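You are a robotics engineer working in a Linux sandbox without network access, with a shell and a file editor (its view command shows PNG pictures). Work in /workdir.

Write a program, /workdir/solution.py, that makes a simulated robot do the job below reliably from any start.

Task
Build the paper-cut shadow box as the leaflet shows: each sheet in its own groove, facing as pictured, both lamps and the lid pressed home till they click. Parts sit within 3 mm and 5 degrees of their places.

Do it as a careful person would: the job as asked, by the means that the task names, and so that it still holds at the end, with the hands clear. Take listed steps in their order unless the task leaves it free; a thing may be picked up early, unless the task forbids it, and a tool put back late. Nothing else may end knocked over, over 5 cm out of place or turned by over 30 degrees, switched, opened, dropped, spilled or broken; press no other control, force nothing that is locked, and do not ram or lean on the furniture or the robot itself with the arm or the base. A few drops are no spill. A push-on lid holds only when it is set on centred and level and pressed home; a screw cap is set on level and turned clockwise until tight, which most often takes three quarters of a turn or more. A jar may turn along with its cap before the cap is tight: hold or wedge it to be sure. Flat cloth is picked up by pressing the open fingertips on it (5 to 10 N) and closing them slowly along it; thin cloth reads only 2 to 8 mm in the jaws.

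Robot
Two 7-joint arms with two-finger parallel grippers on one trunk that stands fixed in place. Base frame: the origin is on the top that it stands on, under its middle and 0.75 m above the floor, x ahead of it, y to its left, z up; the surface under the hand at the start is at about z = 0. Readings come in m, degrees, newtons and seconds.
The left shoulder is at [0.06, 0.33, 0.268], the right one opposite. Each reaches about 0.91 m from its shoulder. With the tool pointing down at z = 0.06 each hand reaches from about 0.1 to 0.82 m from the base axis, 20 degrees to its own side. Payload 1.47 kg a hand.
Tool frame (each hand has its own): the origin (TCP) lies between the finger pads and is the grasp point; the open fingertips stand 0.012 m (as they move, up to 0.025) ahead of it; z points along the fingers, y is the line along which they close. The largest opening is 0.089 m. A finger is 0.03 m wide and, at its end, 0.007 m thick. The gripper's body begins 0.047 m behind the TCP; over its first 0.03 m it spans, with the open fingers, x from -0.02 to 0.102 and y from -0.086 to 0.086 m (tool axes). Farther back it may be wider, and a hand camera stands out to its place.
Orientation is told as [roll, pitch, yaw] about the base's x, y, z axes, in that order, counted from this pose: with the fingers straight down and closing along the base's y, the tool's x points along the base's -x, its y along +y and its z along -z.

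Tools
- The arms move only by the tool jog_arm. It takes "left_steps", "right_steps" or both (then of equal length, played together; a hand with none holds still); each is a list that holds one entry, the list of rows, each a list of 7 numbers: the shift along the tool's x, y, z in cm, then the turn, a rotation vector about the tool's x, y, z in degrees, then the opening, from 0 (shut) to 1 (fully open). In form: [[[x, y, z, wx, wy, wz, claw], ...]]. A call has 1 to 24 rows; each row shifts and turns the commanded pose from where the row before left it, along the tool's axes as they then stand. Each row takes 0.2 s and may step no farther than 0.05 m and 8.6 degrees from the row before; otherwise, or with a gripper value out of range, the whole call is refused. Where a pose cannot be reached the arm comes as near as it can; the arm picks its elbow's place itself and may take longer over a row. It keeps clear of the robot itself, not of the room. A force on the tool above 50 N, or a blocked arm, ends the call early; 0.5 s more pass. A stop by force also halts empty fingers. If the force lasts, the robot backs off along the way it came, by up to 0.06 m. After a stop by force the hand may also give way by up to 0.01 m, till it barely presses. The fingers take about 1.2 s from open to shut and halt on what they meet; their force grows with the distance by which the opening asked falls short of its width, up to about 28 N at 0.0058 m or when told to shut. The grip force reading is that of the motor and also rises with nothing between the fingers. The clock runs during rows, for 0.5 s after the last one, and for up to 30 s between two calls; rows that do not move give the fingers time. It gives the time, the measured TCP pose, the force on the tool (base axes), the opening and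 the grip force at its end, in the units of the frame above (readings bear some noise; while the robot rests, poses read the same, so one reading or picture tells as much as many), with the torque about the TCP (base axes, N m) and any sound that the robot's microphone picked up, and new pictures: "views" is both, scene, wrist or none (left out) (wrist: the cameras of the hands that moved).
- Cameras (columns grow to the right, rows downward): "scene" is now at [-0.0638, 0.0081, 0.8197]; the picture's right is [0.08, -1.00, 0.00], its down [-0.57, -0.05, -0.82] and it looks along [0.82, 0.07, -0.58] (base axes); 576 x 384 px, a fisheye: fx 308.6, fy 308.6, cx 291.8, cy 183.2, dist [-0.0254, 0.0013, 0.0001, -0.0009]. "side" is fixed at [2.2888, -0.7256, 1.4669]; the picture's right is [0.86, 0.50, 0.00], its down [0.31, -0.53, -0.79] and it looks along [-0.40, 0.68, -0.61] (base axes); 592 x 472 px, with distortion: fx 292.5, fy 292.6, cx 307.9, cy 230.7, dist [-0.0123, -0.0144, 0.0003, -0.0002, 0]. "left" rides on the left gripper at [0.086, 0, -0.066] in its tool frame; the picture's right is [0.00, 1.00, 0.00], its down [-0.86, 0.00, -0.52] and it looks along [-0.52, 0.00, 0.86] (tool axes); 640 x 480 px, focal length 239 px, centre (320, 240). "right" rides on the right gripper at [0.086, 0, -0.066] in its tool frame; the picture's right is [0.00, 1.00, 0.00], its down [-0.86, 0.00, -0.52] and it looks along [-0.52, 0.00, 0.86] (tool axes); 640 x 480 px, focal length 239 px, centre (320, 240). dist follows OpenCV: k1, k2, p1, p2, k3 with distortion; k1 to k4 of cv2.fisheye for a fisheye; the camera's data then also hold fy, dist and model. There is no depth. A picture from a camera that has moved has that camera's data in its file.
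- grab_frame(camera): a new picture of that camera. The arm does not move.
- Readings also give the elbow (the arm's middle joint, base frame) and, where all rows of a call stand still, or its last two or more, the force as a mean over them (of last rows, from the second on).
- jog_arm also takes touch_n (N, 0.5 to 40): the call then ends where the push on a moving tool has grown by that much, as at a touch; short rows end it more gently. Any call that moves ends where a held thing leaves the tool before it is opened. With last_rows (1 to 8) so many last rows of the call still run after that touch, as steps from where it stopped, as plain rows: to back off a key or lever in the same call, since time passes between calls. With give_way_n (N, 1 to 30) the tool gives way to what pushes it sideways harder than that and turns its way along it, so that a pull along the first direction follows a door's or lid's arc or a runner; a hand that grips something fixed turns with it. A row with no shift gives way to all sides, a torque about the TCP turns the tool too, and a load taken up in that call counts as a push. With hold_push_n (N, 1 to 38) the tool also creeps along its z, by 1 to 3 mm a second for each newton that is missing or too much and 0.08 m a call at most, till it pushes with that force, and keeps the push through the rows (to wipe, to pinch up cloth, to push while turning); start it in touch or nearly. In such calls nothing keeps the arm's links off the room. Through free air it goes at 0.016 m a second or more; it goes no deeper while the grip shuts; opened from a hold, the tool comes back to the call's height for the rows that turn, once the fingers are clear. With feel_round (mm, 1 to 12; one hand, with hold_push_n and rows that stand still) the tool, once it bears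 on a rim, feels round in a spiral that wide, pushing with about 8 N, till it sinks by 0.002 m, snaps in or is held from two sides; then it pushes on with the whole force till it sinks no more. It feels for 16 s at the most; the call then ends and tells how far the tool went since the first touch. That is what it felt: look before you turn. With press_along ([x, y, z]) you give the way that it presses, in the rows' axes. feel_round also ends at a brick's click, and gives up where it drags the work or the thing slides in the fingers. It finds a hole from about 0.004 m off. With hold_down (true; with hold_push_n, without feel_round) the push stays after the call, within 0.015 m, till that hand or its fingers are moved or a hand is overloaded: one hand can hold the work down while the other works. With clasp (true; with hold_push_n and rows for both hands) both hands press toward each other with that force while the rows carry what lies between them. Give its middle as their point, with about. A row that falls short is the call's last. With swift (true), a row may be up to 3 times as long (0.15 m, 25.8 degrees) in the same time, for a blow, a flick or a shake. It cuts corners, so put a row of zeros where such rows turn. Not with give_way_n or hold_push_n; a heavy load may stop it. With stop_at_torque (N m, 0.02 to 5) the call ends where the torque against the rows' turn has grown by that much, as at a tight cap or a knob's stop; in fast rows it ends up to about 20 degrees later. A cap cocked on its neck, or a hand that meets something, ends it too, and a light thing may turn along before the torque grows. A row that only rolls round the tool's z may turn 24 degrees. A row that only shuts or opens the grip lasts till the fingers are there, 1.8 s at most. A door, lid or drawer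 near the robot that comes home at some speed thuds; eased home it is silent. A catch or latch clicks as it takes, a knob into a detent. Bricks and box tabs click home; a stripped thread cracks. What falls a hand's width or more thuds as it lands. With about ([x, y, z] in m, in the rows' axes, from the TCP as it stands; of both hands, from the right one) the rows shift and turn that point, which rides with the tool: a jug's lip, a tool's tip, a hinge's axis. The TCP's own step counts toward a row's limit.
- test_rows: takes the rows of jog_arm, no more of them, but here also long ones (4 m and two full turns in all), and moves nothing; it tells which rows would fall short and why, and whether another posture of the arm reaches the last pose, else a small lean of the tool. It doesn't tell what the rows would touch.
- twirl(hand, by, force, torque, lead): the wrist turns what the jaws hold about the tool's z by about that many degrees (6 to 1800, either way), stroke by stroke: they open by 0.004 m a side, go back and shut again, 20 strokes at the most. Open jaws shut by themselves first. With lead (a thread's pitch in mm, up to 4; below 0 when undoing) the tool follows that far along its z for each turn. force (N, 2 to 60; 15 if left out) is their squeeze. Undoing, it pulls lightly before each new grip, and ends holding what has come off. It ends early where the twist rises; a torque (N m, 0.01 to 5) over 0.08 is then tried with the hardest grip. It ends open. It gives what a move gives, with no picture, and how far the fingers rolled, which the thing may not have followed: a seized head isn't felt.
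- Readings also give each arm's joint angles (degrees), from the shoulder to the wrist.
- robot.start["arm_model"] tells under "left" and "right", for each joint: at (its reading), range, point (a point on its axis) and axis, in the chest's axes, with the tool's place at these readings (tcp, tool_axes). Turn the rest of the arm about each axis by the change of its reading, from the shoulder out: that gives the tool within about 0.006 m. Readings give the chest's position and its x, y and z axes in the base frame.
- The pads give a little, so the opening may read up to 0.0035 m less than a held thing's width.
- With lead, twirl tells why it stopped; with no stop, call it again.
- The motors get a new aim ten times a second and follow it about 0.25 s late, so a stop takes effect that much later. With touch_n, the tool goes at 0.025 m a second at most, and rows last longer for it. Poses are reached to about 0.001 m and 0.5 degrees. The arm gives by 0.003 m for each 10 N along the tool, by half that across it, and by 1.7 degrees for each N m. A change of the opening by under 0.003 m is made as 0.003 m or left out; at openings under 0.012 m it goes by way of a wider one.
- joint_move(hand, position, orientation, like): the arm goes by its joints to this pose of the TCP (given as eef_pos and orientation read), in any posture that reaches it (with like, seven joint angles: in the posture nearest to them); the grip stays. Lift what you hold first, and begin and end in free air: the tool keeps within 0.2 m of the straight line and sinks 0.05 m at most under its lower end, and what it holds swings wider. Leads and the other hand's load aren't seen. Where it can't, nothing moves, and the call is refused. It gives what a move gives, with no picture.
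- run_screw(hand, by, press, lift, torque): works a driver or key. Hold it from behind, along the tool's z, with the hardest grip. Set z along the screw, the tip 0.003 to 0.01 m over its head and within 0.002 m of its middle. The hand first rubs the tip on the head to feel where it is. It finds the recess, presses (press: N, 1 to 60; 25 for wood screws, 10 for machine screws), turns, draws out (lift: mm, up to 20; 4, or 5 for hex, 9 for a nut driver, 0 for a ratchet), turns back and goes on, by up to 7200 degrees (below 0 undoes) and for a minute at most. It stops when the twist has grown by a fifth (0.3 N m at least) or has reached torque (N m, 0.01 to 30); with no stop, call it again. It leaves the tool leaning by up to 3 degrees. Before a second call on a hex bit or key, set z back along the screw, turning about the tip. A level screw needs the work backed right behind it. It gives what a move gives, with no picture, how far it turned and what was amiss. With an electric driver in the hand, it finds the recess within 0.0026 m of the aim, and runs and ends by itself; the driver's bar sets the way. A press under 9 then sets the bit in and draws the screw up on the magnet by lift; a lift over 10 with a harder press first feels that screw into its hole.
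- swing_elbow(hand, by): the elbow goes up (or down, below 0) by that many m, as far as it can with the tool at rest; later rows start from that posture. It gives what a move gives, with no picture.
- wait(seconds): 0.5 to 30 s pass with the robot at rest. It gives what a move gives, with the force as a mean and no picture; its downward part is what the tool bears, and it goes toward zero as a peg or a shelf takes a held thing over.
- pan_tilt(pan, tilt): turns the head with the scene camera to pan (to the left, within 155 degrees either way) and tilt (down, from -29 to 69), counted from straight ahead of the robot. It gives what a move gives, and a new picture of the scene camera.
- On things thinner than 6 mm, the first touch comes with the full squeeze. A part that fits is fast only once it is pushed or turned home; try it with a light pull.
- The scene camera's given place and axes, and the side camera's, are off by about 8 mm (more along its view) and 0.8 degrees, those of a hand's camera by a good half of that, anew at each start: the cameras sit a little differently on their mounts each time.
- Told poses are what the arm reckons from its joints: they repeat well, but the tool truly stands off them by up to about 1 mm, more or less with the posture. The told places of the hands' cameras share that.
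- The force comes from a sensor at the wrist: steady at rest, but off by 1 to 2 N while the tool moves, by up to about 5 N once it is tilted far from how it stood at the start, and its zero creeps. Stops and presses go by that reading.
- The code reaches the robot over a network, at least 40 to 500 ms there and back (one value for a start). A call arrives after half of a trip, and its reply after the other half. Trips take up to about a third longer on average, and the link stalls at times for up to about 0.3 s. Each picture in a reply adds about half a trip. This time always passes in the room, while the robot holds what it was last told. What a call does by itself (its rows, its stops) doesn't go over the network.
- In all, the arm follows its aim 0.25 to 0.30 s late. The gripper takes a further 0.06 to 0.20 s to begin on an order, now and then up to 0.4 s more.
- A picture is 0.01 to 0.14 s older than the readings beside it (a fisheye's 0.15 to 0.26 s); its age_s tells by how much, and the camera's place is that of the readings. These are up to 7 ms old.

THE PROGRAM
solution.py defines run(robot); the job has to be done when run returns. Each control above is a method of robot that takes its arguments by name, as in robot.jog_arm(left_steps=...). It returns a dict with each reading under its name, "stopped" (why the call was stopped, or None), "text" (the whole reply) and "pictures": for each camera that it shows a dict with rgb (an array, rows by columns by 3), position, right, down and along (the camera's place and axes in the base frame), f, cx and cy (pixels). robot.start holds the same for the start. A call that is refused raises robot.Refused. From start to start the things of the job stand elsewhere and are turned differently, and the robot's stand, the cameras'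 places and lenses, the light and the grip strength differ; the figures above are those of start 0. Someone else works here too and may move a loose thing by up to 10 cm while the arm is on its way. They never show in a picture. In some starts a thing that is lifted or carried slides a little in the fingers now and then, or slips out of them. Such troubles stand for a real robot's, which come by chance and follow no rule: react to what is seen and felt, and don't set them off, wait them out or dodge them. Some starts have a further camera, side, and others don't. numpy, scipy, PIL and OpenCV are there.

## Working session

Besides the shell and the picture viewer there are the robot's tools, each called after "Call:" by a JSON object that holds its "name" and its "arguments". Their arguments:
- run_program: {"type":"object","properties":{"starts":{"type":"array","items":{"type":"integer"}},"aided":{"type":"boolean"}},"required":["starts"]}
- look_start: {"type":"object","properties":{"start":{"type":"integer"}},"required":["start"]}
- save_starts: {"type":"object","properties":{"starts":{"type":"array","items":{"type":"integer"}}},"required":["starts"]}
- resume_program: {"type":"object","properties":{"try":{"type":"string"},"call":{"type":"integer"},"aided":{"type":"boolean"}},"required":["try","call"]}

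Start 0 reads:
clock: 0.0
left_eef_pos: [0.3648, 0.1397, 0.3848]
left_orientation: [-0.3, 0.0, -0.2]
left_ft_force: [0.0, 0.0, 0.0]
left_wrist_torque: [0.0, 0.0, 0.0]
left_opening: 0.0887
left_grasp_force: 0.0
left_joint angles: [53.1, -23.1, -16.2, 112.8, -6.1, 89.3, -142.0]
left_elbow: [0.0299, 0.394, 0.5569]
right_eef_pos: [0.5495, -0.3299, 0.3575]
right_orientation: [0.1, -0.1, 0.0]
right_ft_force: [0.0, 0.0, 0.0]
right_wrist_torque: [0.0, 0.0, 0.0]
right_opening: 0.0887
right_grasp_force: 0.2
right_joint angles: [108.0, -36.1, -80.2, 90.5, -35.7, 95.2, -153.7]
right_elbow: [0.1601, -0.4711, 0.51]
chest position: [-0.0, 0.0, 0.268]
chest axes: [[1.0, 0.0, 0.0], [0.0, 1.0, 0.0], [0.0, 0.0, 1.0]]
head pan, tilt: [4.8, 35.1]
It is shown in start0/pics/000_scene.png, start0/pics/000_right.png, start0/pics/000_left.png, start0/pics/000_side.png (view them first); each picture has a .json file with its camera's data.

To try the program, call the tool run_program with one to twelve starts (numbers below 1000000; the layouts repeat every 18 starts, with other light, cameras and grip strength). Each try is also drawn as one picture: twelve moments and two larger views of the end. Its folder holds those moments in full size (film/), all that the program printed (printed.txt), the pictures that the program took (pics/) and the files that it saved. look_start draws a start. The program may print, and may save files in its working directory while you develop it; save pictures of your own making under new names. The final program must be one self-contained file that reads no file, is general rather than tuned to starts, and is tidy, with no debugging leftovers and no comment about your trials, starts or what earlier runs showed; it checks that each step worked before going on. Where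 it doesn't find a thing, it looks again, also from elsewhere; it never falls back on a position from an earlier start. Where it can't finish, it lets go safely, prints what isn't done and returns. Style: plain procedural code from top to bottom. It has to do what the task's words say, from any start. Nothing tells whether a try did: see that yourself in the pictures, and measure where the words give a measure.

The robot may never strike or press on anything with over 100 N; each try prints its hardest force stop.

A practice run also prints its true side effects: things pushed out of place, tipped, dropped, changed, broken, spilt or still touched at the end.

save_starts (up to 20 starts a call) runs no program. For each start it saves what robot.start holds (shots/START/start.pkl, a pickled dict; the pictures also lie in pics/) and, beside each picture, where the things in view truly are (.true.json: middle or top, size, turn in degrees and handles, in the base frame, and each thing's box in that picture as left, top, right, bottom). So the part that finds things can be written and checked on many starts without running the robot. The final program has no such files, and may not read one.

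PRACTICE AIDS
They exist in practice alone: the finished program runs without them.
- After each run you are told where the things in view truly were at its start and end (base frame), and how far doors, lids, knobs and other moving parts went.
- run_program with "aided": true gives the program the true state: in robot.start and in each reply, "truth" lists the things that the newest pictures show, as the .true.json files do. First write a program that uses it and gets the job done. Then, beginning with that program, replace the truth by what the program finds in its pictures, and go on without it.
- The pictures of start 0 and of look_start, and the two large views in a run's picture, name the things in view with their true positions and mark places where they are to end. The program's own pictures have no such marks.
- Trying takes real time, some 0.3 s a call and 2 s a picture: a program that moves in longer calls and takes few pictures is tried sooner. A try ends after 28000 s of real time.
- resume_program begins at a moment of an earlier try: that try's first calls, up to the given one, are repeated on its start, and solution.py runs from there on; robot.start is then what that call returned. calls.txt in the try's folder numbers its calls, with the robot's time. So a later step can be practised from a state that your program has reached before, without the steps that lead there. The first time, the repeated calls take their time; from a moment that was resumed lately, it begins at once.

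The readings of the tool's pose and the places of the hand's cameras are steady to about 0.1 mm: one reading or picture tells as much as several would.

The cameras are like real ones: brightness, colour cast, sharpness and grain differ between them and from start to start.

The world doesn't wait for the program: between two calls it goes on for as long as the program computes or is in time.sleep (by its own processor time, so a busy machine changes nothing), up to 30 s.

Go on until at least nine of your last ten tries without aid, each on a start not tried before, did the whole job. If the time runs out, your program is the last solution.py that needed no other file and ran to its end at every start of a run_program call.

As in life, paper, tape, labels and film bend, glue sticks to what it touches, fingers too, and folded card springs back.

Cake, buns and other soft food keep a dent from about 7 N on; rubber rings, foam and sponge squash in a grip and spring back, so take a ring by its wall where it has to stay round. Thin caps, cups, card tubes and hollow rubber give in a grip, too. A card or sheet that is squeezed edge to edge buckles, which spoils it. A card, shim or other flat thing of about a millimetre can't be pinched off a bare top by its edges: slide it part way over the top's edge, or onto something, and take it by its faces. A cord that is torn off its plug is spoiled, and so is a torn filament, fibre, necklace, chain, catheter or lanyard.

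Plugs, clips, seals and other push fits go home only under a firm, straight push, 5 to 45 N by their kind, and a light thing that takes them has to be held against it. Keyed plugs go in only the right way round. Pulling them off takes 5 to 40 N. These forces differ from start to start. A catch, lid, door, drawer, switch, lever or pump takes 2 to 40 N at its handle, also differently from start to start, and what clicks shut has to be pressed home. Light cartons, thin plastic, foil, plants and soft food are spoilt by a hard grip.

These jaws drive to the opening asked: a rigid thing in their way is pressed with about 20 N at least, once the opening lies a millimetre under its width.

```bash
cd /workdir; ls -laR . | head -50; nproc; free -g; python3 -c "import cv2, scipy, numpy; print(cv2.__version__, scipy.__version__, numpy.__version__)"; python3 --version
```

```text
.:
total 16
drwxr-xr-x  4 agent agent 4096 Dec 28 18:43 .
drwxr-xr-x 22 root  root  4096 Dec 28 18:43 ..
drwxr-xr-x  2 agent agent 4096 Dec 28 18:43 pics
drwxr-xr-x  3 agent agent 4096 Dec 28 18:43 start0

./pics:
total 8
drwxr-xr-x 2 agent agent 4096 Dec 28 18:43 .
drwxr-xr-x 4 agent agent 4096 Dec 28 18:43 ..

./start0:
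total 12
drwxr-xr-x 3 agent agent 4096 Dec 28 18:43 .
drwxr-xr-x 4 agent agent 4096 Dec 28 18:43 ..
drwxr-xr-x 2 agent agent 4096 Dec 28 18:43 pics

./start0/pics:
total 1704
drwxr-xr-x 2 agent agent   4096 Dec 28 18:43 .
drwxr-xr-x 3 agent agent   4096 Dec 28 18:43 ..
-rw-r--r-- 1 agent agent    197 Jan  1  1970 000_left.json
-rw-r--r-- 1 agent agent 501554 Jan  1  1970 000_left.png
-rw-r--r-- 1 agent agent    193 Jan  1  1970 000_right.json
-rw-r--r-- 1 agent agent 390999 Jan  1  1970 000_right.png
-rw-r--r-- 1 agent agent    273 Jan  1  1970 000_scene.json
-rw-r--r-- 1 agent agent 367121 Jan  1  1970 000_scene.png
-rw-r--r-- 1 agent agent    277 Jan  1  1970 000_side.json
-rw-r--r-- 1 agent agent 453808 Jan  1  1970 000_side.png
2
               total        used        free      shared  buff/cache   available
Mem:               3           0           3           0           0           3
Swap:              0           0           0
4.12.0 1.16.1 2.3.5
Python 3.13.15
```

View /workdir/start0/pics/000_scene.png

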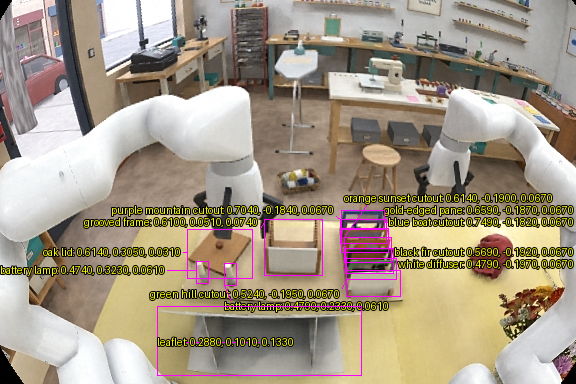

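View /workdir/start0/pics/000_right.png

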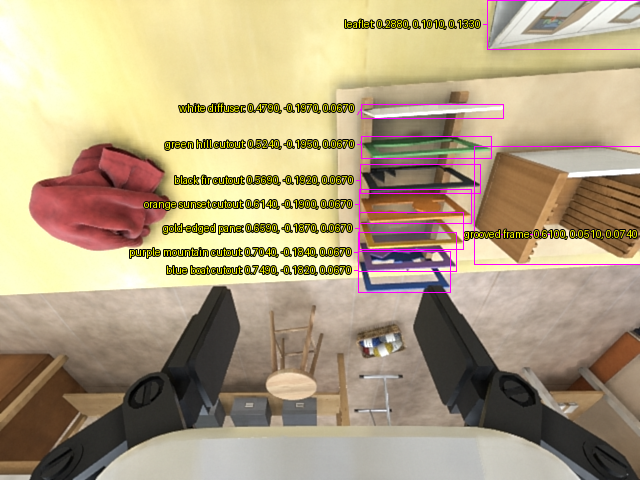

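View /workdir/start0/pics/000_left.png

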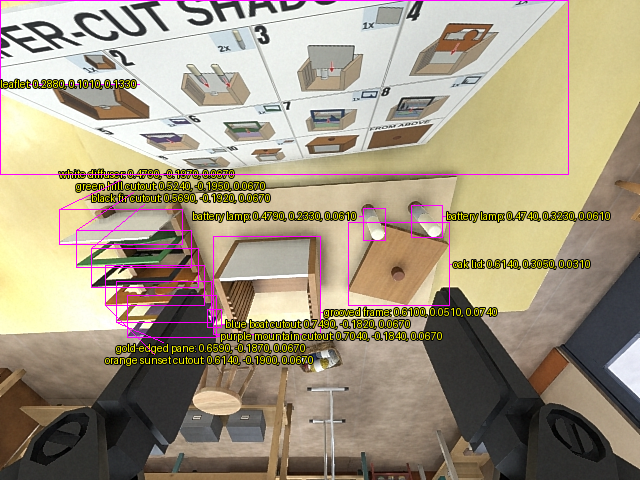

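View /workdir/start0/pics/000_side.png

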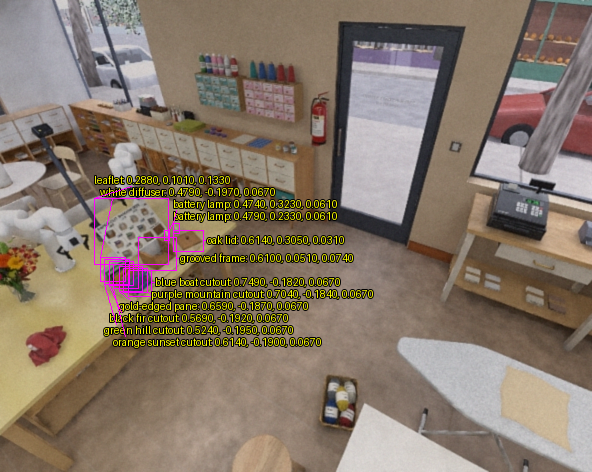

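Call:
{"name": "save_starts", "arguments": {"starts": [0,1,2,3,4,5,6,7,8,9,10,11,12,13,14,15,16,17]}}

```text
shots/0: start.pkl, pics/000_scene.true.json, pics/000_right.true.json, pics/000_left.true.json, pics/000_side.true.json
shots/1: start.pkl, pics/000_scene.true.json, pics/000_right.true.json, pics/000_left.true.json, pics/000_side.true.json
shots/2: start.pkl, pics/000_scene.true.json, pics/000_right.true.json, pics/000_left.true.json, pics/000_side.true.json
shots/3: start.pkl, pics/000_scene.true.json, pics/000_right.true.json, pics/000_left.true.json, pics/000_side.true.json
shots/4: start.pkl, pics/000_scene.true.json, pics/000_right.true.json, pics/000_left.true.json, pics/000_side.true.json
shots/5: start.pkl, pics/000_scene.true.json, pics/000_right.true.json, pics/000_left.true.json, pics/000_side.true.json
shots/6: start.pkl, pics/000_scene.true.json, pics/000_right.true.json, pics/000_left.true.json, pics/000_side.true.json
shots/7: start.pkl, pics/000_scene.true.json, pics/000_right.true.json, pics/000_left.true.json, pics/000_side.true.json
shots/8: start.pkl, pics/000_scene.true.json, pics/000_right.true.json, pics/000_left.true.json, pics/000_side.true.json
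shots/9: start.pkl, pics/000_scene.true.json, pics/000_right.true.json, pics/000_left.true.json, pics/000_side.true.json
shots/10: start.pkl, pics/000_scene.true.json, pics/000_right.true.json, pics/000_left.true.json, pics/000_side.true.json
shots/11: start.pkl, pics/000_scene.true.json, pics/000_right.true.json, pics/000_left.true.json, pics/000_side.true.json
shots/12: start.pkl, pics/000_scene.true.json, pics/000_right.true.json, pics/000_left.true.json, pics/000_side.true.json
shots/13: start.pkl, pics/000_scene.true.json, pics/000_right.true.json, pics/000_left.true.json, pics/000_side.true.json
shots/14: start.pkl, pics/000_scene.true.json, pics/000_right.true.json, pics/000_left.true.json, pics/000_side.true.json
shots/15: start.pkl, pics/000_scene.true.json, pics/000_right.true.json, pics/000_left.true.json, pics/000_side.true.json
shots/16: start.pkl, pics/000_scene.true.json, pics/000_right.true.json, pics/000_left.true.json, pics/000_side.true.json
shots/17: start.pkl, pics/000_scene.true.json, pics/000_right.true.json, pics/000_left.true.json, pics/000_side.true.json
```

```bash
cd /workdir; cat start0/pics/*.json; ls -R shots | head -40
```

```text
{"position": [0.2792, 0.1402, 0.4512], "right": [0.0044, 1.0, -0.0049], "down": [0.8555, -0.0012, 0.5178], "along": [0.5178, -0.0065, -0.8555], "f": 239.1, "cx": 320.0, "cy": 240.0, "age_s": 0.039}{"position": [0.4631, -0.3302, 0.4238], "right": [0.001, 1.0, 0.0008], "down": [0.855, -0.0013, 0.5187], "along": [0.5187, 0.0001, -0.855], "f": 239.1, "cx": 320.0, "cy": 240.0, "age_s": 0.027}{"position": [-0.0638, 0.0081, 0.8197], "right": [0.0843, -0.9964, 0.0], "down": [-0.5732, -0.0485, -0.818], "along": [0.8151, 0.069, -0.5753], "f": 308.6, "cx": 291.8, "cy": 183.2, "fy": 308.6, "dist": [-0.0254, 0.0013, 0.0001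, -0.0009], "model": "fisheye", "age_s": 0.26}{"position": [2.2888, -0.7256, 1.4669], "right": [0.8646, 0.5024, 0.0], "down": [0.3087, -0.5312, -0.789], "along": [-0.3964, 0.6822, -0.6144], "f": 292.5, "cx": 307.9, "cy": 230.7, "fy": 292.6, "dist": [-0.0123, -0.0144, 0.0003, -0.0002, 0], "model": "radial", "age_s": 0.074}shots:
0
1
10
11
12
13
14
15
16
17
2
3
4
5
6
7
8
9

shots/0:
pics
start.pkl

shots/0/pics:
000_left.json
000_left.png
000_left.true.json
000_right.json
000_right.png
000_right.true.json
000_scene.json
000_scene.png
000_scene.true.json
000_side.json
000_side.png
000_side.true.json

shots/1:
pics
```

```bash
cd /workdir; cat shots/0/pics/000_scene.true.json; echo; python3 -c "
import pickle
d=pickle.load(open('shots/0/start.pkl','rb'))
for k,v in d.items():
    if k=='pictures':
        for c,p in v.items(): print(c,{a:(b if a!='rgb' else b.shape) for a,b in p.items()})
    else: print(k,':',v)
"
```

```text
{"time_s": 0.0, "things": [{"name": "grooved frame", "centre": [0.61, 0.051, 0.074], "size": [0.17, 0.14, 0.124], "yaw": 93.0, "tilt": 0, "foot_top_z": [0.012, 0.136], "box": [264, 219, 322, 275]}, {"name": "gold-edged pane", "centre": [0.659, -0.187, 0.067], "size": [0.144, 0.003, 0.11], "yaw": 93.0, "tilt": 0, "foot_top_z": [0.012, 0.122], "box": [341, 228, 388, 252]}, {"name": "black fir cutout", "centre": [0.569, -0.192, 0.067], "size": [0.144, 0.003, 0.11], "yaw": 93.0, "tilt": 0, "foot_top_z": [0.012, 0.122], "box": [345, 248, 393, 273]}, {"name": "blue boat cutout", "centre": [0.749, -0.182, 0.067], "size": [0.144, 0.003, 0.11], "yaw": 93.0, "tilt": 0, "foot_top_z": [0.012, 0.122], "box": [341, 210, 384, 229]}, {"name": "green hill cutout", "centre": [0.524, -0.195, 0.067], "size": [0.144, 0.003, 0.11], "yaw": 93.0, "tilt": 0, "foot_top_z": [0.012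, 0.122], "box": [346, 258, 396, 279]}, {"name": "purple mountain cutout", "centre": [0.704, -0.184, 0.067], "size": [0.144, 0.003, 0.11], "yaw": 93.0, "tilt": 0, "foot_top_z": [0.012, 0.122], "box": [340, 219, 386, 243]}, {"name": "orange sunset cutout", "centre": [0.614, -0.19, 0.067], "size": [0.144, 0.003, 0.11], "yaw": 93.0, "tilt": 0, "foot_top_z": [0.012, 0.122], "box": [344, 237, 391, 262]}, {"name": "white diffuser", "centre": [0.479, -0.197, 0.067], "size": [0.144, 0.003, 0.11], "yaw": 93.0, "tilt": 0, "foot_top_z": [0.012, 0.122], "box": [346, 270, 400, 296]}, {"name": "battery lamp", "centre": [0.479, 0.233, 0.061], "size": [0.022, 0.022, 0.098], "yaw": 93.0, "tilt": 0, "foot_top_z": [0.012, 0.11], "box": [224, 263, 236, 285]}, {"name": "battery lamp", "centre": [0.474, 0.323, 0.061], "size": [0.022, 0.022, 0.098], "yaw": 93.0, "tilt": 0, "foot_top_z": [0.012, 0.11], "box": [196, 261, 208, 283]}, {"name": "oak lid", "centre": [0.614, 0.305, 0.031], "size": [0.182, 0.152, 0.039], "yaw": 162.0, "tilt": 0, "foot_top_z": [0.012, 0.051], "box": [187, 229, 252, 278]}, {"name": "leaflet", "centre": [0.288, 0.101, 0.133], "size": [0.42, 0.193, 0.265], "yaw": 97.0, "tilt": 0, "foot_top_z": [0.0, 0.265], "box": [157, 306, 361, 375]}]}
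stopped : None
text : clock: 0.0
left_eef_pos: [0.3648, 0.1397, 0.3848]
left_orientation: [-0.3, 0.0, -0.2]
left_ft_force: [0.0, 0.0, 0.0]
left_wrist_torque: [0.0, 0.0, 0.0]
left_opening: 0.0887
left_grasp_force: 0.0
left_joint angles: [53.1, -23.1, -16.2, 112.8, -6.1, 89.3, -142.0]
left_elbow: [0.0299, 0.394, 0.5569]
right_eef_pos: [0.5495, -0.3299, 0.3575]
right_orientation: [0.1, -0.1, 0.0]
right_ft_force: [0.0, 0.0, 0.0]
right_wrist_torque: [0.0, 0.0, 0.0]
right_opening: 0.0887
right_grasp_force: 0.2
right_joint angles: [108.0, -36.1, -80.2, 90.5, -35.7, 95.2, -153.7]
right_elbow: [0.1601, -0.4711, 0.51]
chest position: [-0.0, 0.0, 0.268]
chest axes: [[1.0, 0.0, 0.0], [0.0, 1.0, 0.0], [0.0, 0.0, 1.0]]
head pan, tilt: [4.8, 35.1]
clock : 0.0
left_eef_pos : [0.3648, 0.1397, 0.3848]
left_orientation : [-0.3, 0.0, -0.2]
left_ft_force : [0.0, 0.0, 0.0]
left_wrist_torque : [0.0, 0.0, 0.0]
left_opening : 0.0887
left_grasp_force : 0.0
left_joint angles : [53.1, -23.1, -16.2, 112.8, -6.1, 89.3, -142.0]
left_elbow : [0.0299, 0.394, 0.5569]
right_eef_pos : [0.5495, -0.3299, 0.3575]
right_orientation : [0.1, -0.1, 0.0]
right_ft_force : [0.0, 0.0, 0.0]
right_wrist_torque : [0.0, 0.0, 0.0]
right_opening : 0.0887
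right_grasp_force : 0.2
right_joint angles : [108.0, -36.1, -80.2, 90.5, -35.7, 95.2, -153.7]
right_elbow : [0.1601, -0.4711, 0.51]
chest position : [-0.0, 0.0, 0.268]
chest axes : [[1.0, 0.0, 0.0], [0.0, 1.0, 0.0], [0.0, 0.0, 1.0]]
head pan, tilt : [4.8, 35.1]
scene {'position': array([-0.0638,  0.0081,  0.8197]), 'right': array([ 0.0843, -0.9964,  0.    ]), 'down': array([-0.5732, -0.0485, -0.818 ]), 'along': array([ 0.8151,  0.069 , -0.5753]), 'f': 308.6, 'cx': 291.8, 'cy': 183.2, 'fy': 308.6, 'dist': array([-0.0254,  0.0013,  0.0001, -0.0009]), 'model': 'fisheye', 'age_s': 0.26, 'rgb': (384, 576, 3)}
right {'position': array([ 0.4631, -0.3302,  0.4238]), 'right': array([1.e-03, 1.e+00, 8.e-04]), 'down': array([ 0.855 , -0.0013,  0.5187]), 'along': array([ 5.187e-01,  1.000e-04, -8.550e-01]), 'f': 239.1, 'cx': 320.0, 'cy': 240.0, 'age_s': 0.027, 'rgb': (480, 640, 3)}
left {'position': array([0.2792, 0.1402, 0.4512]), 'right': array([ 0.0044,  1.    , -0.0049]), 'down': array([ 0.8555, -0.0012,  0.5178]), 'along': array([ 0.5178, -0.0065, -0.8555]), 'f': 239.1, 'cx': 320.0, 'cy': 240.0, 'age_s': 0.039, 'rgb': (480, 640, 3)}
side {'position': array([ 2.2888, -0.7256,  1.4669]), 'right': array([0.8646, 0.5024, 0.    ]), 'down': array([ 0.3087, -0.5312, -0.789 ]), 'along': array([-0.3964,  0.6822, -0.6144]), 'f': 292.5, 'cx': 307.9, 'cy': 230.7, 'fy': 292.6, 'dist': array([-0.0123, -0.0144,  0.0003, -0.0002,  0.    ]), 'model': 'radial', 'age_s': 0.074, 'rgb': (472, 592, 3)}
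arm_model : {'left': {'at': [53.09, -23.1, -16.17, 112.79, -6.05, 89.32, -142.0], 'range': [[-175.0, 175.0], [-116.0, 118.0], [-175.0, 175.0], [-3.0, 181.0], [-175.0, 175.0], [-95.0, 178.0], [-175.0, 175.0]], 'point': [[0.06, 0.33, 0.0], [0.06, 0.33, 0.0], [-0.009, 0.4219, 0.2695], [0.0305, 0.3936, 0.2893], [0.3054, 0.188, 0.3633], [0.3054, 0.188, 0.3633], [0.3651, 0.1405, 0.2666]], 'axis': [[0.0, 0.0, -1.0], [0.7995, 0.6006, 0.0], [0.2357, -0.3137, -0.9198], [0.6141, 0.7816, -0.1092], [-0.7857, 0.6186, 0.0089], [0.6185, 0.7857, -0.0038], [-0.0001, 0.0049, 1.0]], 'slides': [False, False, False, False, False, False, False], 'tcp': [0.3651, 0.1398, 0.1168], 'tool_axes': [[-1.0, 0.0036, -0.0001], [0.0036, 1.0, -0.0049], [0.0001, -0.0049, -1.0]]}, 'right': {'at': [108.05, -36.13, -80.25, 90.53, -35.68, 95.21, -153.72], 'range': [[-175.0, 175.0], [-116.0, 118.0], [-175.0, 175.0], [-3.0, 181.0], [-175.0, 175.0], [-95.0, 178.0], [-175.0, 175.0]], 'point': [[0.06, -0.33, 0.0], [0.06, -0.33, 0.0], [0.1135, -0.4943, 0.2367], [0.1605, -0.4714, 0.2419], [0.4811, -0.3636, 0.3363], [0.4811, -0.3636, 0.3363], [0.5494, -0.3299, 0.2394]], 'axis': [[0.0, 0.0, 1.0], [-0.9508, -0.3098, 0.0], [0.1827, -0.5606, 0.8077], [-0.4077, 0.7043, 0.5811], [0.8929, 0.4406, 0.0925], [-0.4425, 0.8968, 0.0004], [0.0013, 0.001, -1.0]], 'slides': [False, False, False, False, False, False, False], 'tcp': [0.5496, -0.3297, 0.0896], 'tool_axes': [[-1.0, 0.0003, -0.0013], [0.0003, 1.0, 0.001], [0.0013, 0.001, -1.0]]}}
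```

```bash
cd /workdir; python3 -c "
import json,pickle
for s in range(18):
    d=pickle.load(open(f'shots/{s}/start.pkl','rb'))
    print('=====',s,d['left_eef_pos'],d['left_orientation'],d['right_eef_pos'],d['right_orientation'],d['head pan, tilt'],d['chest position'],list(d['pictures']), d['pictures']['scene']['position'],d['pictures']['scene']['f'],d['pictures']['left']['f'],d['pictures']['right']['f'])
    T={}
    for c in d['pictures']:
        for t in json.load(open(f'shots/{s}/pics/000_{c}.true.json'))['things']:
            T[(t['name'],tuple(t['centre']))]=t
    for t in sorted(T.values(),key=lambda t:(t['size'][1]!=0.003,t['centre'][0] if t['size'][1]==0.003 else 0)): print('  ',t['name'],t['centre'],t['size'],t['yaw'],t['tilt'],t['foot_top_z'])
"
```

```text
===== 0 [0.3648, 0.1397, 0.3848] [-0.3, 0.0, -0.2] [0.5495, -0.3299, 0.3575] [0.1, -0.1, 0.0] [4.8, 35.1] [-0.0, 0.0, 0.268] ['scene', 'right', 'left', 'side'] [-0.0638  0.0081  0.8197] 308.6 239.1 239.1
   white diffuser [0.479, -0.197, 0.067] [0.144, 0.003, 0.11] 93.0 0 [0.012, 0.122]
   green hill cutout [0.524, -0.195, 0.067] [0.144, 0.003, 0.11] 93.0 0 [0.012, 0.122]
   black fir cutout [0.569, -0.192, 0.067] [0.144, 0.003, 0.11] 93.0 0 [0.012, 0.122]
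   orange sunset cutout [0.614, -0.19, 0.067] [0.144, 0.003, 0.11] 93.0 0 [0.012, 0.122]
   gold-edged pane [0.659, -0.187, 0.067] [0.144, 0.003, 0.11] 93.0 0 [0.012, 0.122]
   purple mountain cutout [0.704, -0.184, 0.067] [0.144, 0.003, 0.11] 93.0 0 [0.012, 0.122]
   blue boat cutout [0.749, -0.182, 0.067] [0.144, 0.003, 0.11] 93.0 0 [0.012, 0.122]
   grooved frame [0.61, 0.051, 0.074] [0.17, 0.14, 0.124] 93.0 0 [0.012, 0.136]
   battery lamp [0.479, 0.233, 0.061] [0.022, 0.022, 0.098] 93.0 0 [0.012, 0.11]
   battery lamp [0.474, 0.323, 0.061] [0.022, 0.022, 0.098] 93.0 0 [0.012, 0.11]
   oak lid [0.614, 0.305, 0.031] [0.182, 0.152, 0.039] 162.0 0 [0.012, 0.051]
   leaflet [0.288, 0.101, 0.133] [0.42, 0.193, 0.265] 97.0 0 [0.0, 0.265]
===== 1 [0.3615, 0.1502, 0.3855] [0.0, 0.0, 0.0] [0.3461, -0.1836, 0.3937] [0.0, 0.0, 0.0] [-7.5, 58.0] [-0.0003, 0.0, 0.2678] ['scene', 'right', 'left', 'side'] [-0.0861 -0.0097  0.7851] 308.6 239.1 239.1
   white diffuser [0.379, -0.197, 0.067] [0.144, 0.003, 0.11] 93.0 0 [0.012, 0.122]
   green hill cutout [0.424, -0.195, 0.067] [0.144, 0.003, 0.11] 93.0 0 [0.012, 0.122]
   black fir cutout [0.469, -0.192, 0.067] [0.144, 0.003, 0.11] 93.0 0 [0.012, 0.122]
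   orange sunset cutout [0.514, -0.19, 0.067] [0.144, 0.003, 0.11] 93.0 0 [0.012, 0.122]
   gold-edged pane [0.559, -0.187, 0.067] [0.144, 0.003, 0.11] 93.0 0 [0.012, 0.122]
   purple mountain cutout [0.604, -0.184, 0.067] [0.144, 0.003, 0.11] 93.0 0 [0.012, 0.122]
   blue boat cutout [0.649, -0.182, 0.067] [0.144, 0.003, 0.11] 93.0 0 [0.012, 0.122]
   grooved frame [0.51, 0.051, 0.074] [0.17, 0.14, 0.124] 93.0 0 [0.012, 0.136]
   battery lamp [0.379, 0.233, 0.061] [0.022, 0.022, 0.098] 93.0 0 [0.012, 0.11]
   battery lamp [0.374, 0.323, 0.061] [0.022, 0.022, 0.098] 93.0 0 [0.012, 0.11]
   oak lid [0.555, 0.278, 0.031] [0.182, 0.152, 0.039] -90.0 0 [0.012, 0.051]
   leaflet [0.187, 0.016, 0.133] [0.42, 0.193, 0.265] 94.0 0 [0.0, 0.265]
   shadow box board [0.5, 0.05, 0.021] [0.7, 0.33, 0.041] 93.0 0 [0.0, 0.042]
===== 2 [0.3735, 0.1172, 0.3762] [0.0, 0.0, 0.1] [0.3309, -0.6251, 0.349] [0.0, 0.0, 0.1] [8.5, 35.2] [-0.0001, 0.0001, 0.2678] ['scene', 'right', 'left', 'side'] [-0.0645  0.0141  0.8195] 308.6 239.1 239.1
   white diffuser [0.479, -0.247, 0.067] [0.144, 0.003, 0.11] 93.0 0 [0.012, 0.122]
   green hill cutout [0.524, -0.245, 0.067] [0.144, 0.003, 0.11] 93.0 0 [0.012, 0.122]
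   black fir cutout [0.569, -0.242, 0.067] [0.144, 0.003, 0.11] 93.0 0 [0.012, 0.122]
   orange sunset cutout [0.614, -0.239, 0.067] [0.144, 0.003, 0.11] 93.0 0 [0.012, 0.122]
   gold-edged pane [0.659, -0.237, 0.067] [0.144, 0.003, 0.11] 93.0 0 [0.012, 0.122]
   purple mountain cutout [0.704, -0.234, 0.067] [0.144, 0.003, 0.11] 93.0 0 [0.012, 0.122]
   blue boat cutout [0.749, -0.232, 0.067] [0.144, 0.003, 0.11] 93.0 0 [0.012, 0.122]
   grooved frame [0.61, 0.001, 0.074] [0.17, 0.14, 0.124] 93.0 0 [0.012, 0.136]
   battery lamp [0.479, 0.184, 0.061] [0.022, 0.022, 0.098] 93.0 0 [0.012, 0.11]
   battery lamp [0.474, 0.273, 0.061] [0.022, 0.022, 0.098] 93.0 0 [0.012, 0.11]
   oak lid [0.686, 0.222, 0.031] [0.182, 0.152, 0.039] 100.0 0 [0.012, 0.051]
   tied bouquet [0.137, -0.672, 0.221] [0.383, 0.288, 0.432] 90.0 0 [0.005, 0.437]
   leaflet [0.264, 0.016, 0.133] [0.42, 0.193, 0.265] 92.0 0 [0.0, 0.265]
   glass jar [0.153, -0.665, 0.079] [0.097, 0.095, 0.158] 90.0 0 [0.0, 0.158]
===== 3 [0.4103, 0.214, 0.3189] [0.0, 0.0, -0.1] [0.3563, -0.5997, 0.3498] [0.0, 0.0, 0.0] [-16.4, 68.8] [-0.0001, -0.0, 0.2682] ['scene', 'right', 'left', 'side'] [-0.1027 -0.0169  0.7724] 308.6 239.1 239.1Traceback (most recent call last):
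  File "<string>", line 10, in <module>
    for t in sorted(T.values(),key=lambda t:(t['size'][1]!=0.003,t['centre'][0] if t['size'][1]==0.003 else 0)): print('  ',t['name'],t['centre'],t['size'],t['yaw'],t['tilt'],t['foot_top_z'])
             ~~~~~~^^^^^^^^^^^^^^^^^^^^^^^^^^^^^^^^^^^^^^^^^^^^^^^^^^^^^^^^^^^^^^^^^^^^^^^^^^^^^^^^^^^^^^^^^^^^
  File "<string>", line 10, in <lambda>
    for t in sorted(T.values(),key=lambda t:(t['size'][1]!=0.003,t['centre'][0] if t['size'][1]==0.003 else 0)): print('  ',t['name'],t['centre'],t['size'],t['yaw'],t['tilt'],t['foot_top_z'])
                                             ~^^^^^^^^
KeyError: 'size'
```

```bash
cd /workdir; python3 -c "
import json,pickle
for s in range(18):
    d=pickle.load(open(f'shots/{s}/start.pkl','rb'))
    print('=====',s,d['left_eef_pos'],d['left_orientation'],d['right_eef_pos'],d['right_orientation'],d['head pan, tilt'],list(d['pictures']))
    T={}
    for c in d['pictures']:
        for t in json.load(open(f'shots/{s}/pics/000_{c}.true.json'))['things']:
            T[(t['name'],tuple(t.get('centre',t.get('top',[0]))))]=t
    sh=[t for t in T.values() if 'size' in t and t['size'][1]==0.003]
    sh.sort(key=lambda t:t['centre'][0])
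    print('   sheets',[(t['name'].split()[0],t['yaw']) for t in sh], sh[0]['centre'],sh[-1]['centre'])
    for t in T.values():
        if t in sh: continue
        print('  ',t['name'],t.get('centre'),t.get('size') if t['name'] not in ('grooved frame','battery lamp','oak lid','leaflet') else '',t.get('yaw'), '' if 'size' in t else t)
"
```

```text
===== 0 [0.3648, 0.1397, 0.3848] [-0.3, 0.0, -0.2] [0.5495, -0.3299, 0.3575] [0.1, -0.1, 0.0] [4.8, 35.1] ['scene', 'right', 'left', 'side']
   sheets [('white', 93.0), ('green', 93.0), ('black', 93.0), ('orange', 93.0), ('gold-edged', 93.0), ('purple', 93.0), ('blue', 93.0)] [0.479, -0.197, 0.067] [0.749, -0.182, 0.067]
   grooved frame [0.61, 0.051, 0.074]  93.0 
   battery lamp [0.479, 0.233, 0.061]  93.0 
   battery lamp [0.474, 0.323, 0.061]  93.0 
   oak lid [0.614, 0.305, 0.031]  162.0 
   leaflet [0.288, 0.101, 0.133]  97.0 
===== 1 [0.3615, 0.1502, 0.3855] [0.0, 0.0, 0.0] [0.3461, -0.1836, 0.3937] [0.0, 0.0, 0.0] [-7.5, 58.0] ['scene', 'right', 'left', 'side']
   sheets [('white', 93.0), ('green', 93.0), ('black', 93.0), ('orange', 93.0), ('gold-edged', 93.0), ('purple', 93.0), ('blue', 93.0)] [0.379, -0.197, 0.067] [0.649, -0.182, 0.067]
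   grooved frame [0.51, 0.051, 0.074]  93.0 
   battery lamp [0.379, 0.233, 0.061]  93.0 
   battery lamp [0.374, 0.323, 0.061]  93.0 
   oak lid [0.555, 0.278, 0.031]  -90.0 
   leaflet [0.187, 0.016, 0.133]  94.0 
   shadow box board [0.5, 0.05, 0.021] [0.7, 0.33, 0.041] 93.0 
===== 2 [0.3735, 0.1172, 0.3762] [0.0, 0.0, 0.1] [0.3309, -0.6251, 0.349] [0.0, 0.0, 0.1] [8.5, 35.2] ['scene', 'right', 'left', 'side']
   sheets [('white', 93.0), ('green', 93.0), ('black', 93.0), ('orange', 93.0), ('gold-edged', 93.0), ('purple', 93.0), ('blue', 93.0)] [0.479, -0.247, 0.067] [0.749, -0.232, 0.067]
   grooved frame [0.61, 0.001, 0.074]  93.0 
   battery lamp [0.479, 0.184, 0.061]  93.0 
   battery lamp [0.474, 0.273, 0.061]  93.0 
   oak lid [0.686, 0.222, 0.031]  100.0 
   tied bouquet [0.137, -0.672, 0.221] [0.383, 0.288, 0.432] 90.0 
   leaflet [0.264, 0.016, 0.133]  92.0 
   glass jar [0.153, -0.665, 0.079] [0.097, 0.095, 0.158] 90.0 
===== 3 [0.4103, 0.214, 0.3189] [0.0, 0.0, -0.1] [0.3563, -0.5997, 0.3498] [0.0, 0.0, 0.0] [-16.4, 68.8] ['scene', 'right', 'left', 'side']
   sheets [('white', 93.0), ('green', 93.0), ('black', 93.0), ('orange', 93.0), ('gold-edged', 93.0), ('purple', 93.0), ('blue', 93.0)] [0.429, -0.197, 0.067] [0.699, -0.182, 0.067]
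   grooved frame [0.56, 0.051, 0.074]  93.0 
   battery lamp [0.429, 0.233, 0.061]  93.0 
   battery lamp [0.424, 0.323, 0.061]  93.0 
   oak lid [0.596, 0.288, 0.031]  93.0 
   tied bouquet [0.087, -0.622, 0.221] [0.383, 0.288, 0.432] 90.0 
   glass jar [0.103, -0.615, 0.079] [0.097, 0.095, 0.158] 90.0 
   leaflet [0.208, -0.023, 0.133]  102.0 
   shadow box board [0.55, 0.05, 0.021] [0.7, 0.33, 0.041] 93.0 
   red t-shirt [0.581, -0.719, 0.032] None None {'name': 'red t-shirt', 'centre': [0.581, -0.719, 0.032], 'corners': [[0.48, -0.68, 0.002], [0.658, -0.814, 0.004], [0.685, -0.764, 0.004], [0.527, -0.604, 0.008]], 'top_z': 0.111, 'own_corners': [[0.66, -0.71, 0.001], [0.589, -0.722, 0.001], [0.526, -0.623, 0.001], [0.64, -0.792, 0.001]], 'lies_open': 0.2, 'neck': [0.496, -0.701, 0.005], 'box': [51, 284, 86, 311]}
===== 4 [0.3686, 0.133, 0.3206] [0.0, -0.1, 0.0] [0.3545, -0.1657, 0.3235] [-0.1, 0.0, 0.0] [-3.9, 55.4] ['scene', 'right', 'left', 'side']
   sheets [('white', 93.0), ('green', 93.0), ('black', 93.0), ('orange', 93.0), ('gold-edged', 93.0), ('purple', 93.0), ('blue', 93.0)] [0.429, -0.197, 0.067] [0.699, -0.182, 0.067]
   grooved frame [0.56, 0.051, 0.074]  93.0 
   battery lamp [0.429, 0.233, 0.061]  93.0 
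   battery lamp [0.424, 0.323, 0.061]  93.0 
   oak lid [0.596, 0.288, 0.031]  93.0 
   leaflet [0.22, -0.043, 0.133]  89.0 
   shadow box board [0.55, 0.05, 0.021] [0.7, 0.33, 0.041] 93.0 
===== 5 [0.3852, 0.0692, 0.3343] [0.0, 0.0, 0.1] [0.3513, -0.7562, 0.3391] [0.0, 0.0, 0.0] [-3.3, 65.4] ['scene', 'right', 'left', 'side']
   sheets [('white', 93.0), ('green', 93.0), ('black', 93.0), ('orange', 93.0), ('gold-edged', 93.0), ('purple', 93.0), ('blue', 93.0)] [0.529, -0.347, 0.067] [0.799, -0.332, 0.067]
   grooved frame [0.691, -0.095, 0.074]  102.0 
   battery lamp [0.56, 0.146, 0.023]  138.0 
   battery lamp [0.521, 0.19, 0.063]  91.0 
   oak lid [0.706, 0.155, 0.031]  163.0 
   tied bouquet [0.187, -0.772, 0.221] [0.383, 0.288, 0.432] 90.0 
   leaflet [0.353, 0.0, 0.039]  -172.0 
   glass jar [0.203, -0.765, 0.079] [0.097, 0.095, 0.158] 90.0 
===== 6 [0.4255, 0.1817, 0.301] [0.0, 0.0, 0.0] [0.5496, -0.3306, 0.3012] [0.0, 0.0, -0.1] [-12.9, 65.5] ['scene', 'right', 'left', 'side']
   sheets [('white', 93.0), ('green', 93.0), ('black', 93.0), ('orange', 93.0), ('gold-edged', 93.0), ('purple', 93.0), ('blue', 93.0)] [0.479, -0.247, 0.067] [0.749, -0.232, 0.067]
   grooved frame [0.61, 0.001, 0.074]  93.0 
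   battery lamp [0.479, 0.183, 0.061]  93.0 
   battery lamp [0.474, 0.273, 0.061]  93.0 
   oak lid [0.691, 0.292, 0.03]  88.0 
   leaflet [0.268, 0.073, 0.133]  88.0 
   shadow box board [0.6, 0.0, 0.021] [0.7, 0.33, 0.041] 93.0 
===== 7 [0.3717, 0.1238, 0.3898] [0.0, 0.0, 0.1] [0.3038, -0.6482, 0.3155] [-0.1, -0.1, 0.0] [-22.5, 68.8] ['scene', 'right', 'left', 'side']
   sheets [('white', 93.0), ('green', 93.0), ('black', 93.0), ('orange', 93.0), ('gold-edged', 93.0), ('purple', 93.0), ('blue', 93.0)] [0.479, -0.297, 0.067] [0.749, -0.282, 0.067]
   grooved frame [0.61, -0.049, 0.074]  93.0 
   battery lamp [0.479, 0.134, 0.061]  93.0 
   battery lamp [0.474, 0.223, 0.061]  93.0 
   oak lid [0.623, 0.168, 0.031]  -6.0 
   tied bouquet [0.137, -0.722, 0.221] [0.383, 0.288, 0.432] 90.0 
   glass jar [0.153, -0.715, 0.079] [0.097, 0.095, 0.158] 90.0 
   leaflet [0.279, -0.051, 0.133]  94.0 
===== 8 [0.3702, 0.1274, 0.3831] [0.0, 0.0, 0.0] [0.3286, -0.6271, 0.3927] [0.0, 0.0, 0.0] [0.5, 58.2] ['scene', 'right', 'left', 'side']
   sheets [('white', 93.0), ('green', 93.0), ('black', 93.0), ('orange', 93.0), ('gold-edged', 93.0), ('purple', 93.0), ('blue', 93.0)] [0.429, -0.247, 0.067] [0.699, -0.232, 0.067]
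   grooved frame [0.56, 0.001, 0.074]  93.0 
   battery lamp [0.429, 0.184, 0.061]  93.0 
   battery lamp [0.424, 0.273, 0.061]  93.0 
   oak lid [0.626, 0.226, 0.031]  11.0 
   tied bouquet [0.087, -0.672, 0.221] [0.383, 0.288, 0.432] 90.0 
   leaflet [0.228, 0.034, 0.133]  86.0 
   glass jar [0.103, -0.665, 0.079] [0.097, 0.095, 0.158] 90.0 
   shadow box board [0.55, 0.0, 0.021] [0.7, 0.33, 0.041] 93.0 
===== 9 [0.3604, 0.1537, 0.3403] [0.0, 0.0, 0.0] [0.3567, -0.1601, 0.3489] [0.0, 0.0, 0.1] [-5.6, 55.4] ['scene', 'right', 'left', 'side']
   sheets [('white', 93.0), ('green', 93.0), ('black', 93.0), ('orange', 93.0), ('gold-edged', 93.0), ('purple', 93.0), ('blue', 93.0)] [0.379, -0.197, 0.067] [0.649, -0.182, 0.067]
   grooved frame [0.51, 0.051, 0.074]  93.0 
   battery lamp [0.379, 0.233, 0.061]  93.0 
   battery lamp [0.374, 0.323, 0.061]  93.0 
   oak lid [0.546, 0.288, 0.031]  93.0 
   leaflet [0.178, -0.014, 0.133]  86.0 
   shadow box board [0.5, 0.05, 0.021] [0.7, 0.33, 0.041] 93.0 
===== 10 [0.3553, 0.1641, 0.3943] [0.0, 0.0, 0.1] [0.4394, -0.6806, 0.2988] [-0.2, -0.1, 0.1] [20.4, 59.2] ['scene', 'right', 'left', 'side']
   sheets [('white', 93.0), ('green', 93.0), ('black', 93.0), ('orange', 93.0), ('gold-edged', 93.0), ('purple', 93.0), ('blue', 93.0)] [0.429, -0.197, 0.067] [0.699, -0.182, 0.067]
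   grooved frame [0.56, 0.051, 0.074]  93.0 
   battery lamp [0.429, 0.234, 0.061]  93.0 
   battery lamp [0.424, 0.323, 0.061]  93.0 
   oak lid [0.614, 0.257, 0.031]  20.0 
   red t-shirt [0.582, -0.719, 0.032] None None {'name': 'red t-shirt', 'centre': [0.582, -0.719, 0.032], 'corners': [[0.48, -0.68, 0.002], [0.658, -0.814, 0.004], [0.685, -0.764, 0.004], [0.527, -0.604, 0.008]], 'top_z': 0.111, 'own_corners': [[0.66, -0.709, 0.001], [0.589, -0.722, 0.001], [0.527, -0.623, 0.001], [0.641, -0.792, 0.001]], 'lies_open': 0.2, 'neck': [0.497, -0.701, 0.005], 'box': [112, 319, 147, 360]}
   tied bouquet [0.087, -0.622, 0.221] [0.383, 0.288, 0.432] 90.0 
   leaflet [0.207, -0.002, 0.133]  97.0 
   glass jar [0.103, -0.615, 0.079] [0.097, 0.095, 0.158] 90.0 
   bead spoon [0.441, -0.998, 0.007] [0.14, 0.029, 0.014] -178.0 
===== 11 [0.3723, 0.1214, 0.3512] [-0.1, 0.0, 0.0] [0.3858, -0.2555, 0.3015] [-0.1, -0.1, 0.2] [-2.8, 42.3] ['scene', 'right', 'left', 'side']
   sheets [('white', 93.0), ('green', 93.0), ('black', 93.0), ('orange', 93.0), ('gold-edged', 93.0), ('purple', 93.0), ('blue', 93.0)] [0.429, -0.297, 0.067] [0.699, -0.282, 0.067]
   grooved frame [0.56, -0.049, 0.074]  93.0 
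   battery lamp [0.429, 0.134, 0.061]  93.0 
   battery lamp [0.424, 0.223, 0.061]  93.0 
   oak lid [0.648, 0.222, 0.031]  -76.0 
   leaflet [0.211, 0.021, 0.133]  98.0 
   shadow box board [0.55, -0.05, 0.021] [0.7, 0.33, 0.041] 93.0 
===== 12 [0.3693, 0.1299, 0.3266] [0.0, 0.0, 0.1] [0.4181, -0.1985, 0.3003] [0.0, 0.1, 0.0] [-20.7, 68.8] ['scene', 'right', 'left', 'side']
   sheets [('white', 93.0), ('green', 93.0), ('black', 93.0), ('orange', 93.0), ('gold-edged', 93.0), ('purple', 93.0), ('blue', 93.0)] [0.429, -0.197, 0.067] [0.699, -0.182, 0.067]
   grooved frame [0.56, 0.051, 0.074]  93.0 
   battery lamp [0.429, 0.234, 0.061]  93.0 
   battery lamp [0.424, 0.323, 0.061]  93.0 
   oak lid [0.572, 0.303, 0.031]  -37.0 
   leaflet [0.242, -0.034, 0.133]  93.0 
   shadow box board [0.55, 0.05, 0.021] [0.7, 0.33, 0.041] 93.0 
===== 13 [0.4778, 0.2639, 0.2924] [0.0, 0.0, 0.0] [0.4339, -0.3297, 0.2926] [0.0, -0.1, 0.0] [4.4, 29.0] ['scene', 'right', 'left', 'side']
   sheets [('white', 93.0), ('green', 93.0), ('black', 93.0), ('orange', 93.0), ('gold-edged', 93.0), ('purple', 93.0), ('blue', 93.0)] [0.479, -0.197, 0.067] [0.749, -0.182, 0.067]
   grooved frame [0.61, 0.051, 0.074]  93.0 
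   battery lamp [0.479, 0.233, 0.061]  93.0 
   battery lamp [0.474, 0.323, 0.061]  93.0 
   oak lid [0.703, 0.333, 0.03]  -78.0 
   leaflet [0.287, 0.089, 0.133]  89.0 
   shadow box board [0.6, 0.05, 0.021] [0.7, 0.33, 0.041] 93.0 
   tied bouquet [0.137, -0.622, 0.221] [0.383, 0.288, 0.432] 90.0 
===== 14 [0.3178, 0.0394, 0.3998] [0.0, 0.0, 0.0] [0.5494, -0.3302, 0.3567] [0.0, 0.0, 0.0] [-15.5, 40.2] ['scene', 'right', 'left', 'side']
   sheets [('white', 93.0), ('green', 93.0), ('black', 93.0), ('orange', 93.0), ('gold-edged', 93.0), ('purple', 93.0), ('blue', 93.0)] [0.379, -0.297, 0.067] [0.649, -0.282, 0.067]
   grooved frame [0.51, -0.049, 0.074]  93.0 
   battery lamp [0.379, 0.133, 0.061]  93.0 
   battery lamp [0.374, 0.223, 0.061]  93.0 
   oak lid [0.579, 0.191, 0.031]  -47.0 
   leaflet [0.186, 0.041, 0.133]  97.0 
   shadow box board [0.5, -0.05, 0.021] [0.7, 0.33, 0.041] 93.0 
===== 15 [0.3797, 0.0955, 0.3288] [0.0, 0.0, -0.1] [0.3405, -0.1933, 0.3417] [0.0, 0.1, 0.0] [-13.6, 58.4] ['scene', 'right', 'left', 'side']
   sheets [('white', 93.0), ('green', 93.0), ('black', 93.0), ('orange', 93.0), ('gold-edged', 93.0), ('purple', 93.0), ('blue', 93.0)] [0.379, -0.247, 0.067] [0.649, -0.232, 0.067]
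   grooved frame [0.51, 0.001, 0.074]  93.0 
   battery lamp [0.379, 0.184, 0.061]  93.0 
   battery lamp [0.374, 0.273, 0.061]  93.0 
   oak lid [0.513, 0.254, 0.031]  103.0 
   leaflet [0.193, -0.025, 0.133]  91.0 
   shadow box board [0.5, 0.0, 0.021] [0.7, 0.33, 0.041] 93.0 
===== 16 [0.3609, 0.1528, 0.3399] [0.0, 0.1, 0.1] [0.3306, -0.6252, 0.3449] [0.0, 0.0, -0.2] [19.2, 41.2] ['scene', 'right', 'left', 'side']
   sheets [('white', 93.0), ('green', 93.0), ('black', 93.0), ('orange', 93.0), ('gold-edged', 93.0), ('purple', 93.0), ('blue', 93.0)] [0.479, -0.247, 0.067] [0.749, -0.232, 0.067]
   grooved frame [0.61, 0.001, 0.074]  93.0 
   battery lamp [0.479, 0.183, 0.061]  93.0 
   battery lamp [0.474, 0.273, 0.061]  93.0 
   oak lid [0.663, 0.234, 0.031]  -132.0 
   tied bouquet [0.137, -0.672, 0.221] [0.383, 0.288, 0.432] 90.0 
   leaflet [0.275, 0.065, 0.133]  93.0 
   glass jar [0.153, -0.665, 0.079] [0.097, 0.095, 0.158] 90.0 
   shadow box board [0.6, 0.0, 0.021] [0.7, 0.33, 0.041] 93.0 
===== 17 [0.3648, 0.1423, 0.3169] [0.0, 0.0, 0.0] [0.5501, -0.3302, 0.3183] [0.1, -0.1, 0.0] [-6.1, 29.5] ['scene', 'right', 'left', 'side']
   sheets [('white', 93.0), ('green', 93.0), ('black', 93.0), ('orange', 93.0), ('gold-edged', 93.0), ('purple', 93.0), ('blue', 93.0)] [0.529, -0.247, 0.067] [0.799, -0.232, 0.067]
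   grooved frame [0.66, 0.001, 0.074]  93.0 
   battery lamp [0.529, 0.183, 0.061]  93.0 
   battery lamp [0.524, 0.273, 0.061]  93.0 
   oak lid [0.687, 0.238, 0.031]  127.0 
   leaflet [0.32, 0.084, 0.133]  100.0 
   shadow box board [0.65, 0.0, 0.021] [0.7, 0.33, 0.041] 93.0 
```

```bash
cd /workdir; mkdir -p view; python3 -c "
import pickle, numpy as np, cv2
for c in ['scene','left','right']:
  for part in range(2):
    ims=[]
    for s in range(part*9,part*9+9):
        d=pickle.load(open(f'shots/{s}/start.pkl','rb'))
        im=d['pictures'][c]['rgb'][:,:,::-1].copy()
        cv2.putText(im,str(s),(5,30),0,1,(0,0,255),2)
        ims.append(im)
    M=np.vstack([np.hstack(ims[i*3:i*3+3]) for i in range(3)])
    cv2.imwrite(f'view/{c}{part}.jpg',M,[1,92])
"
```

```text
(no output)
```

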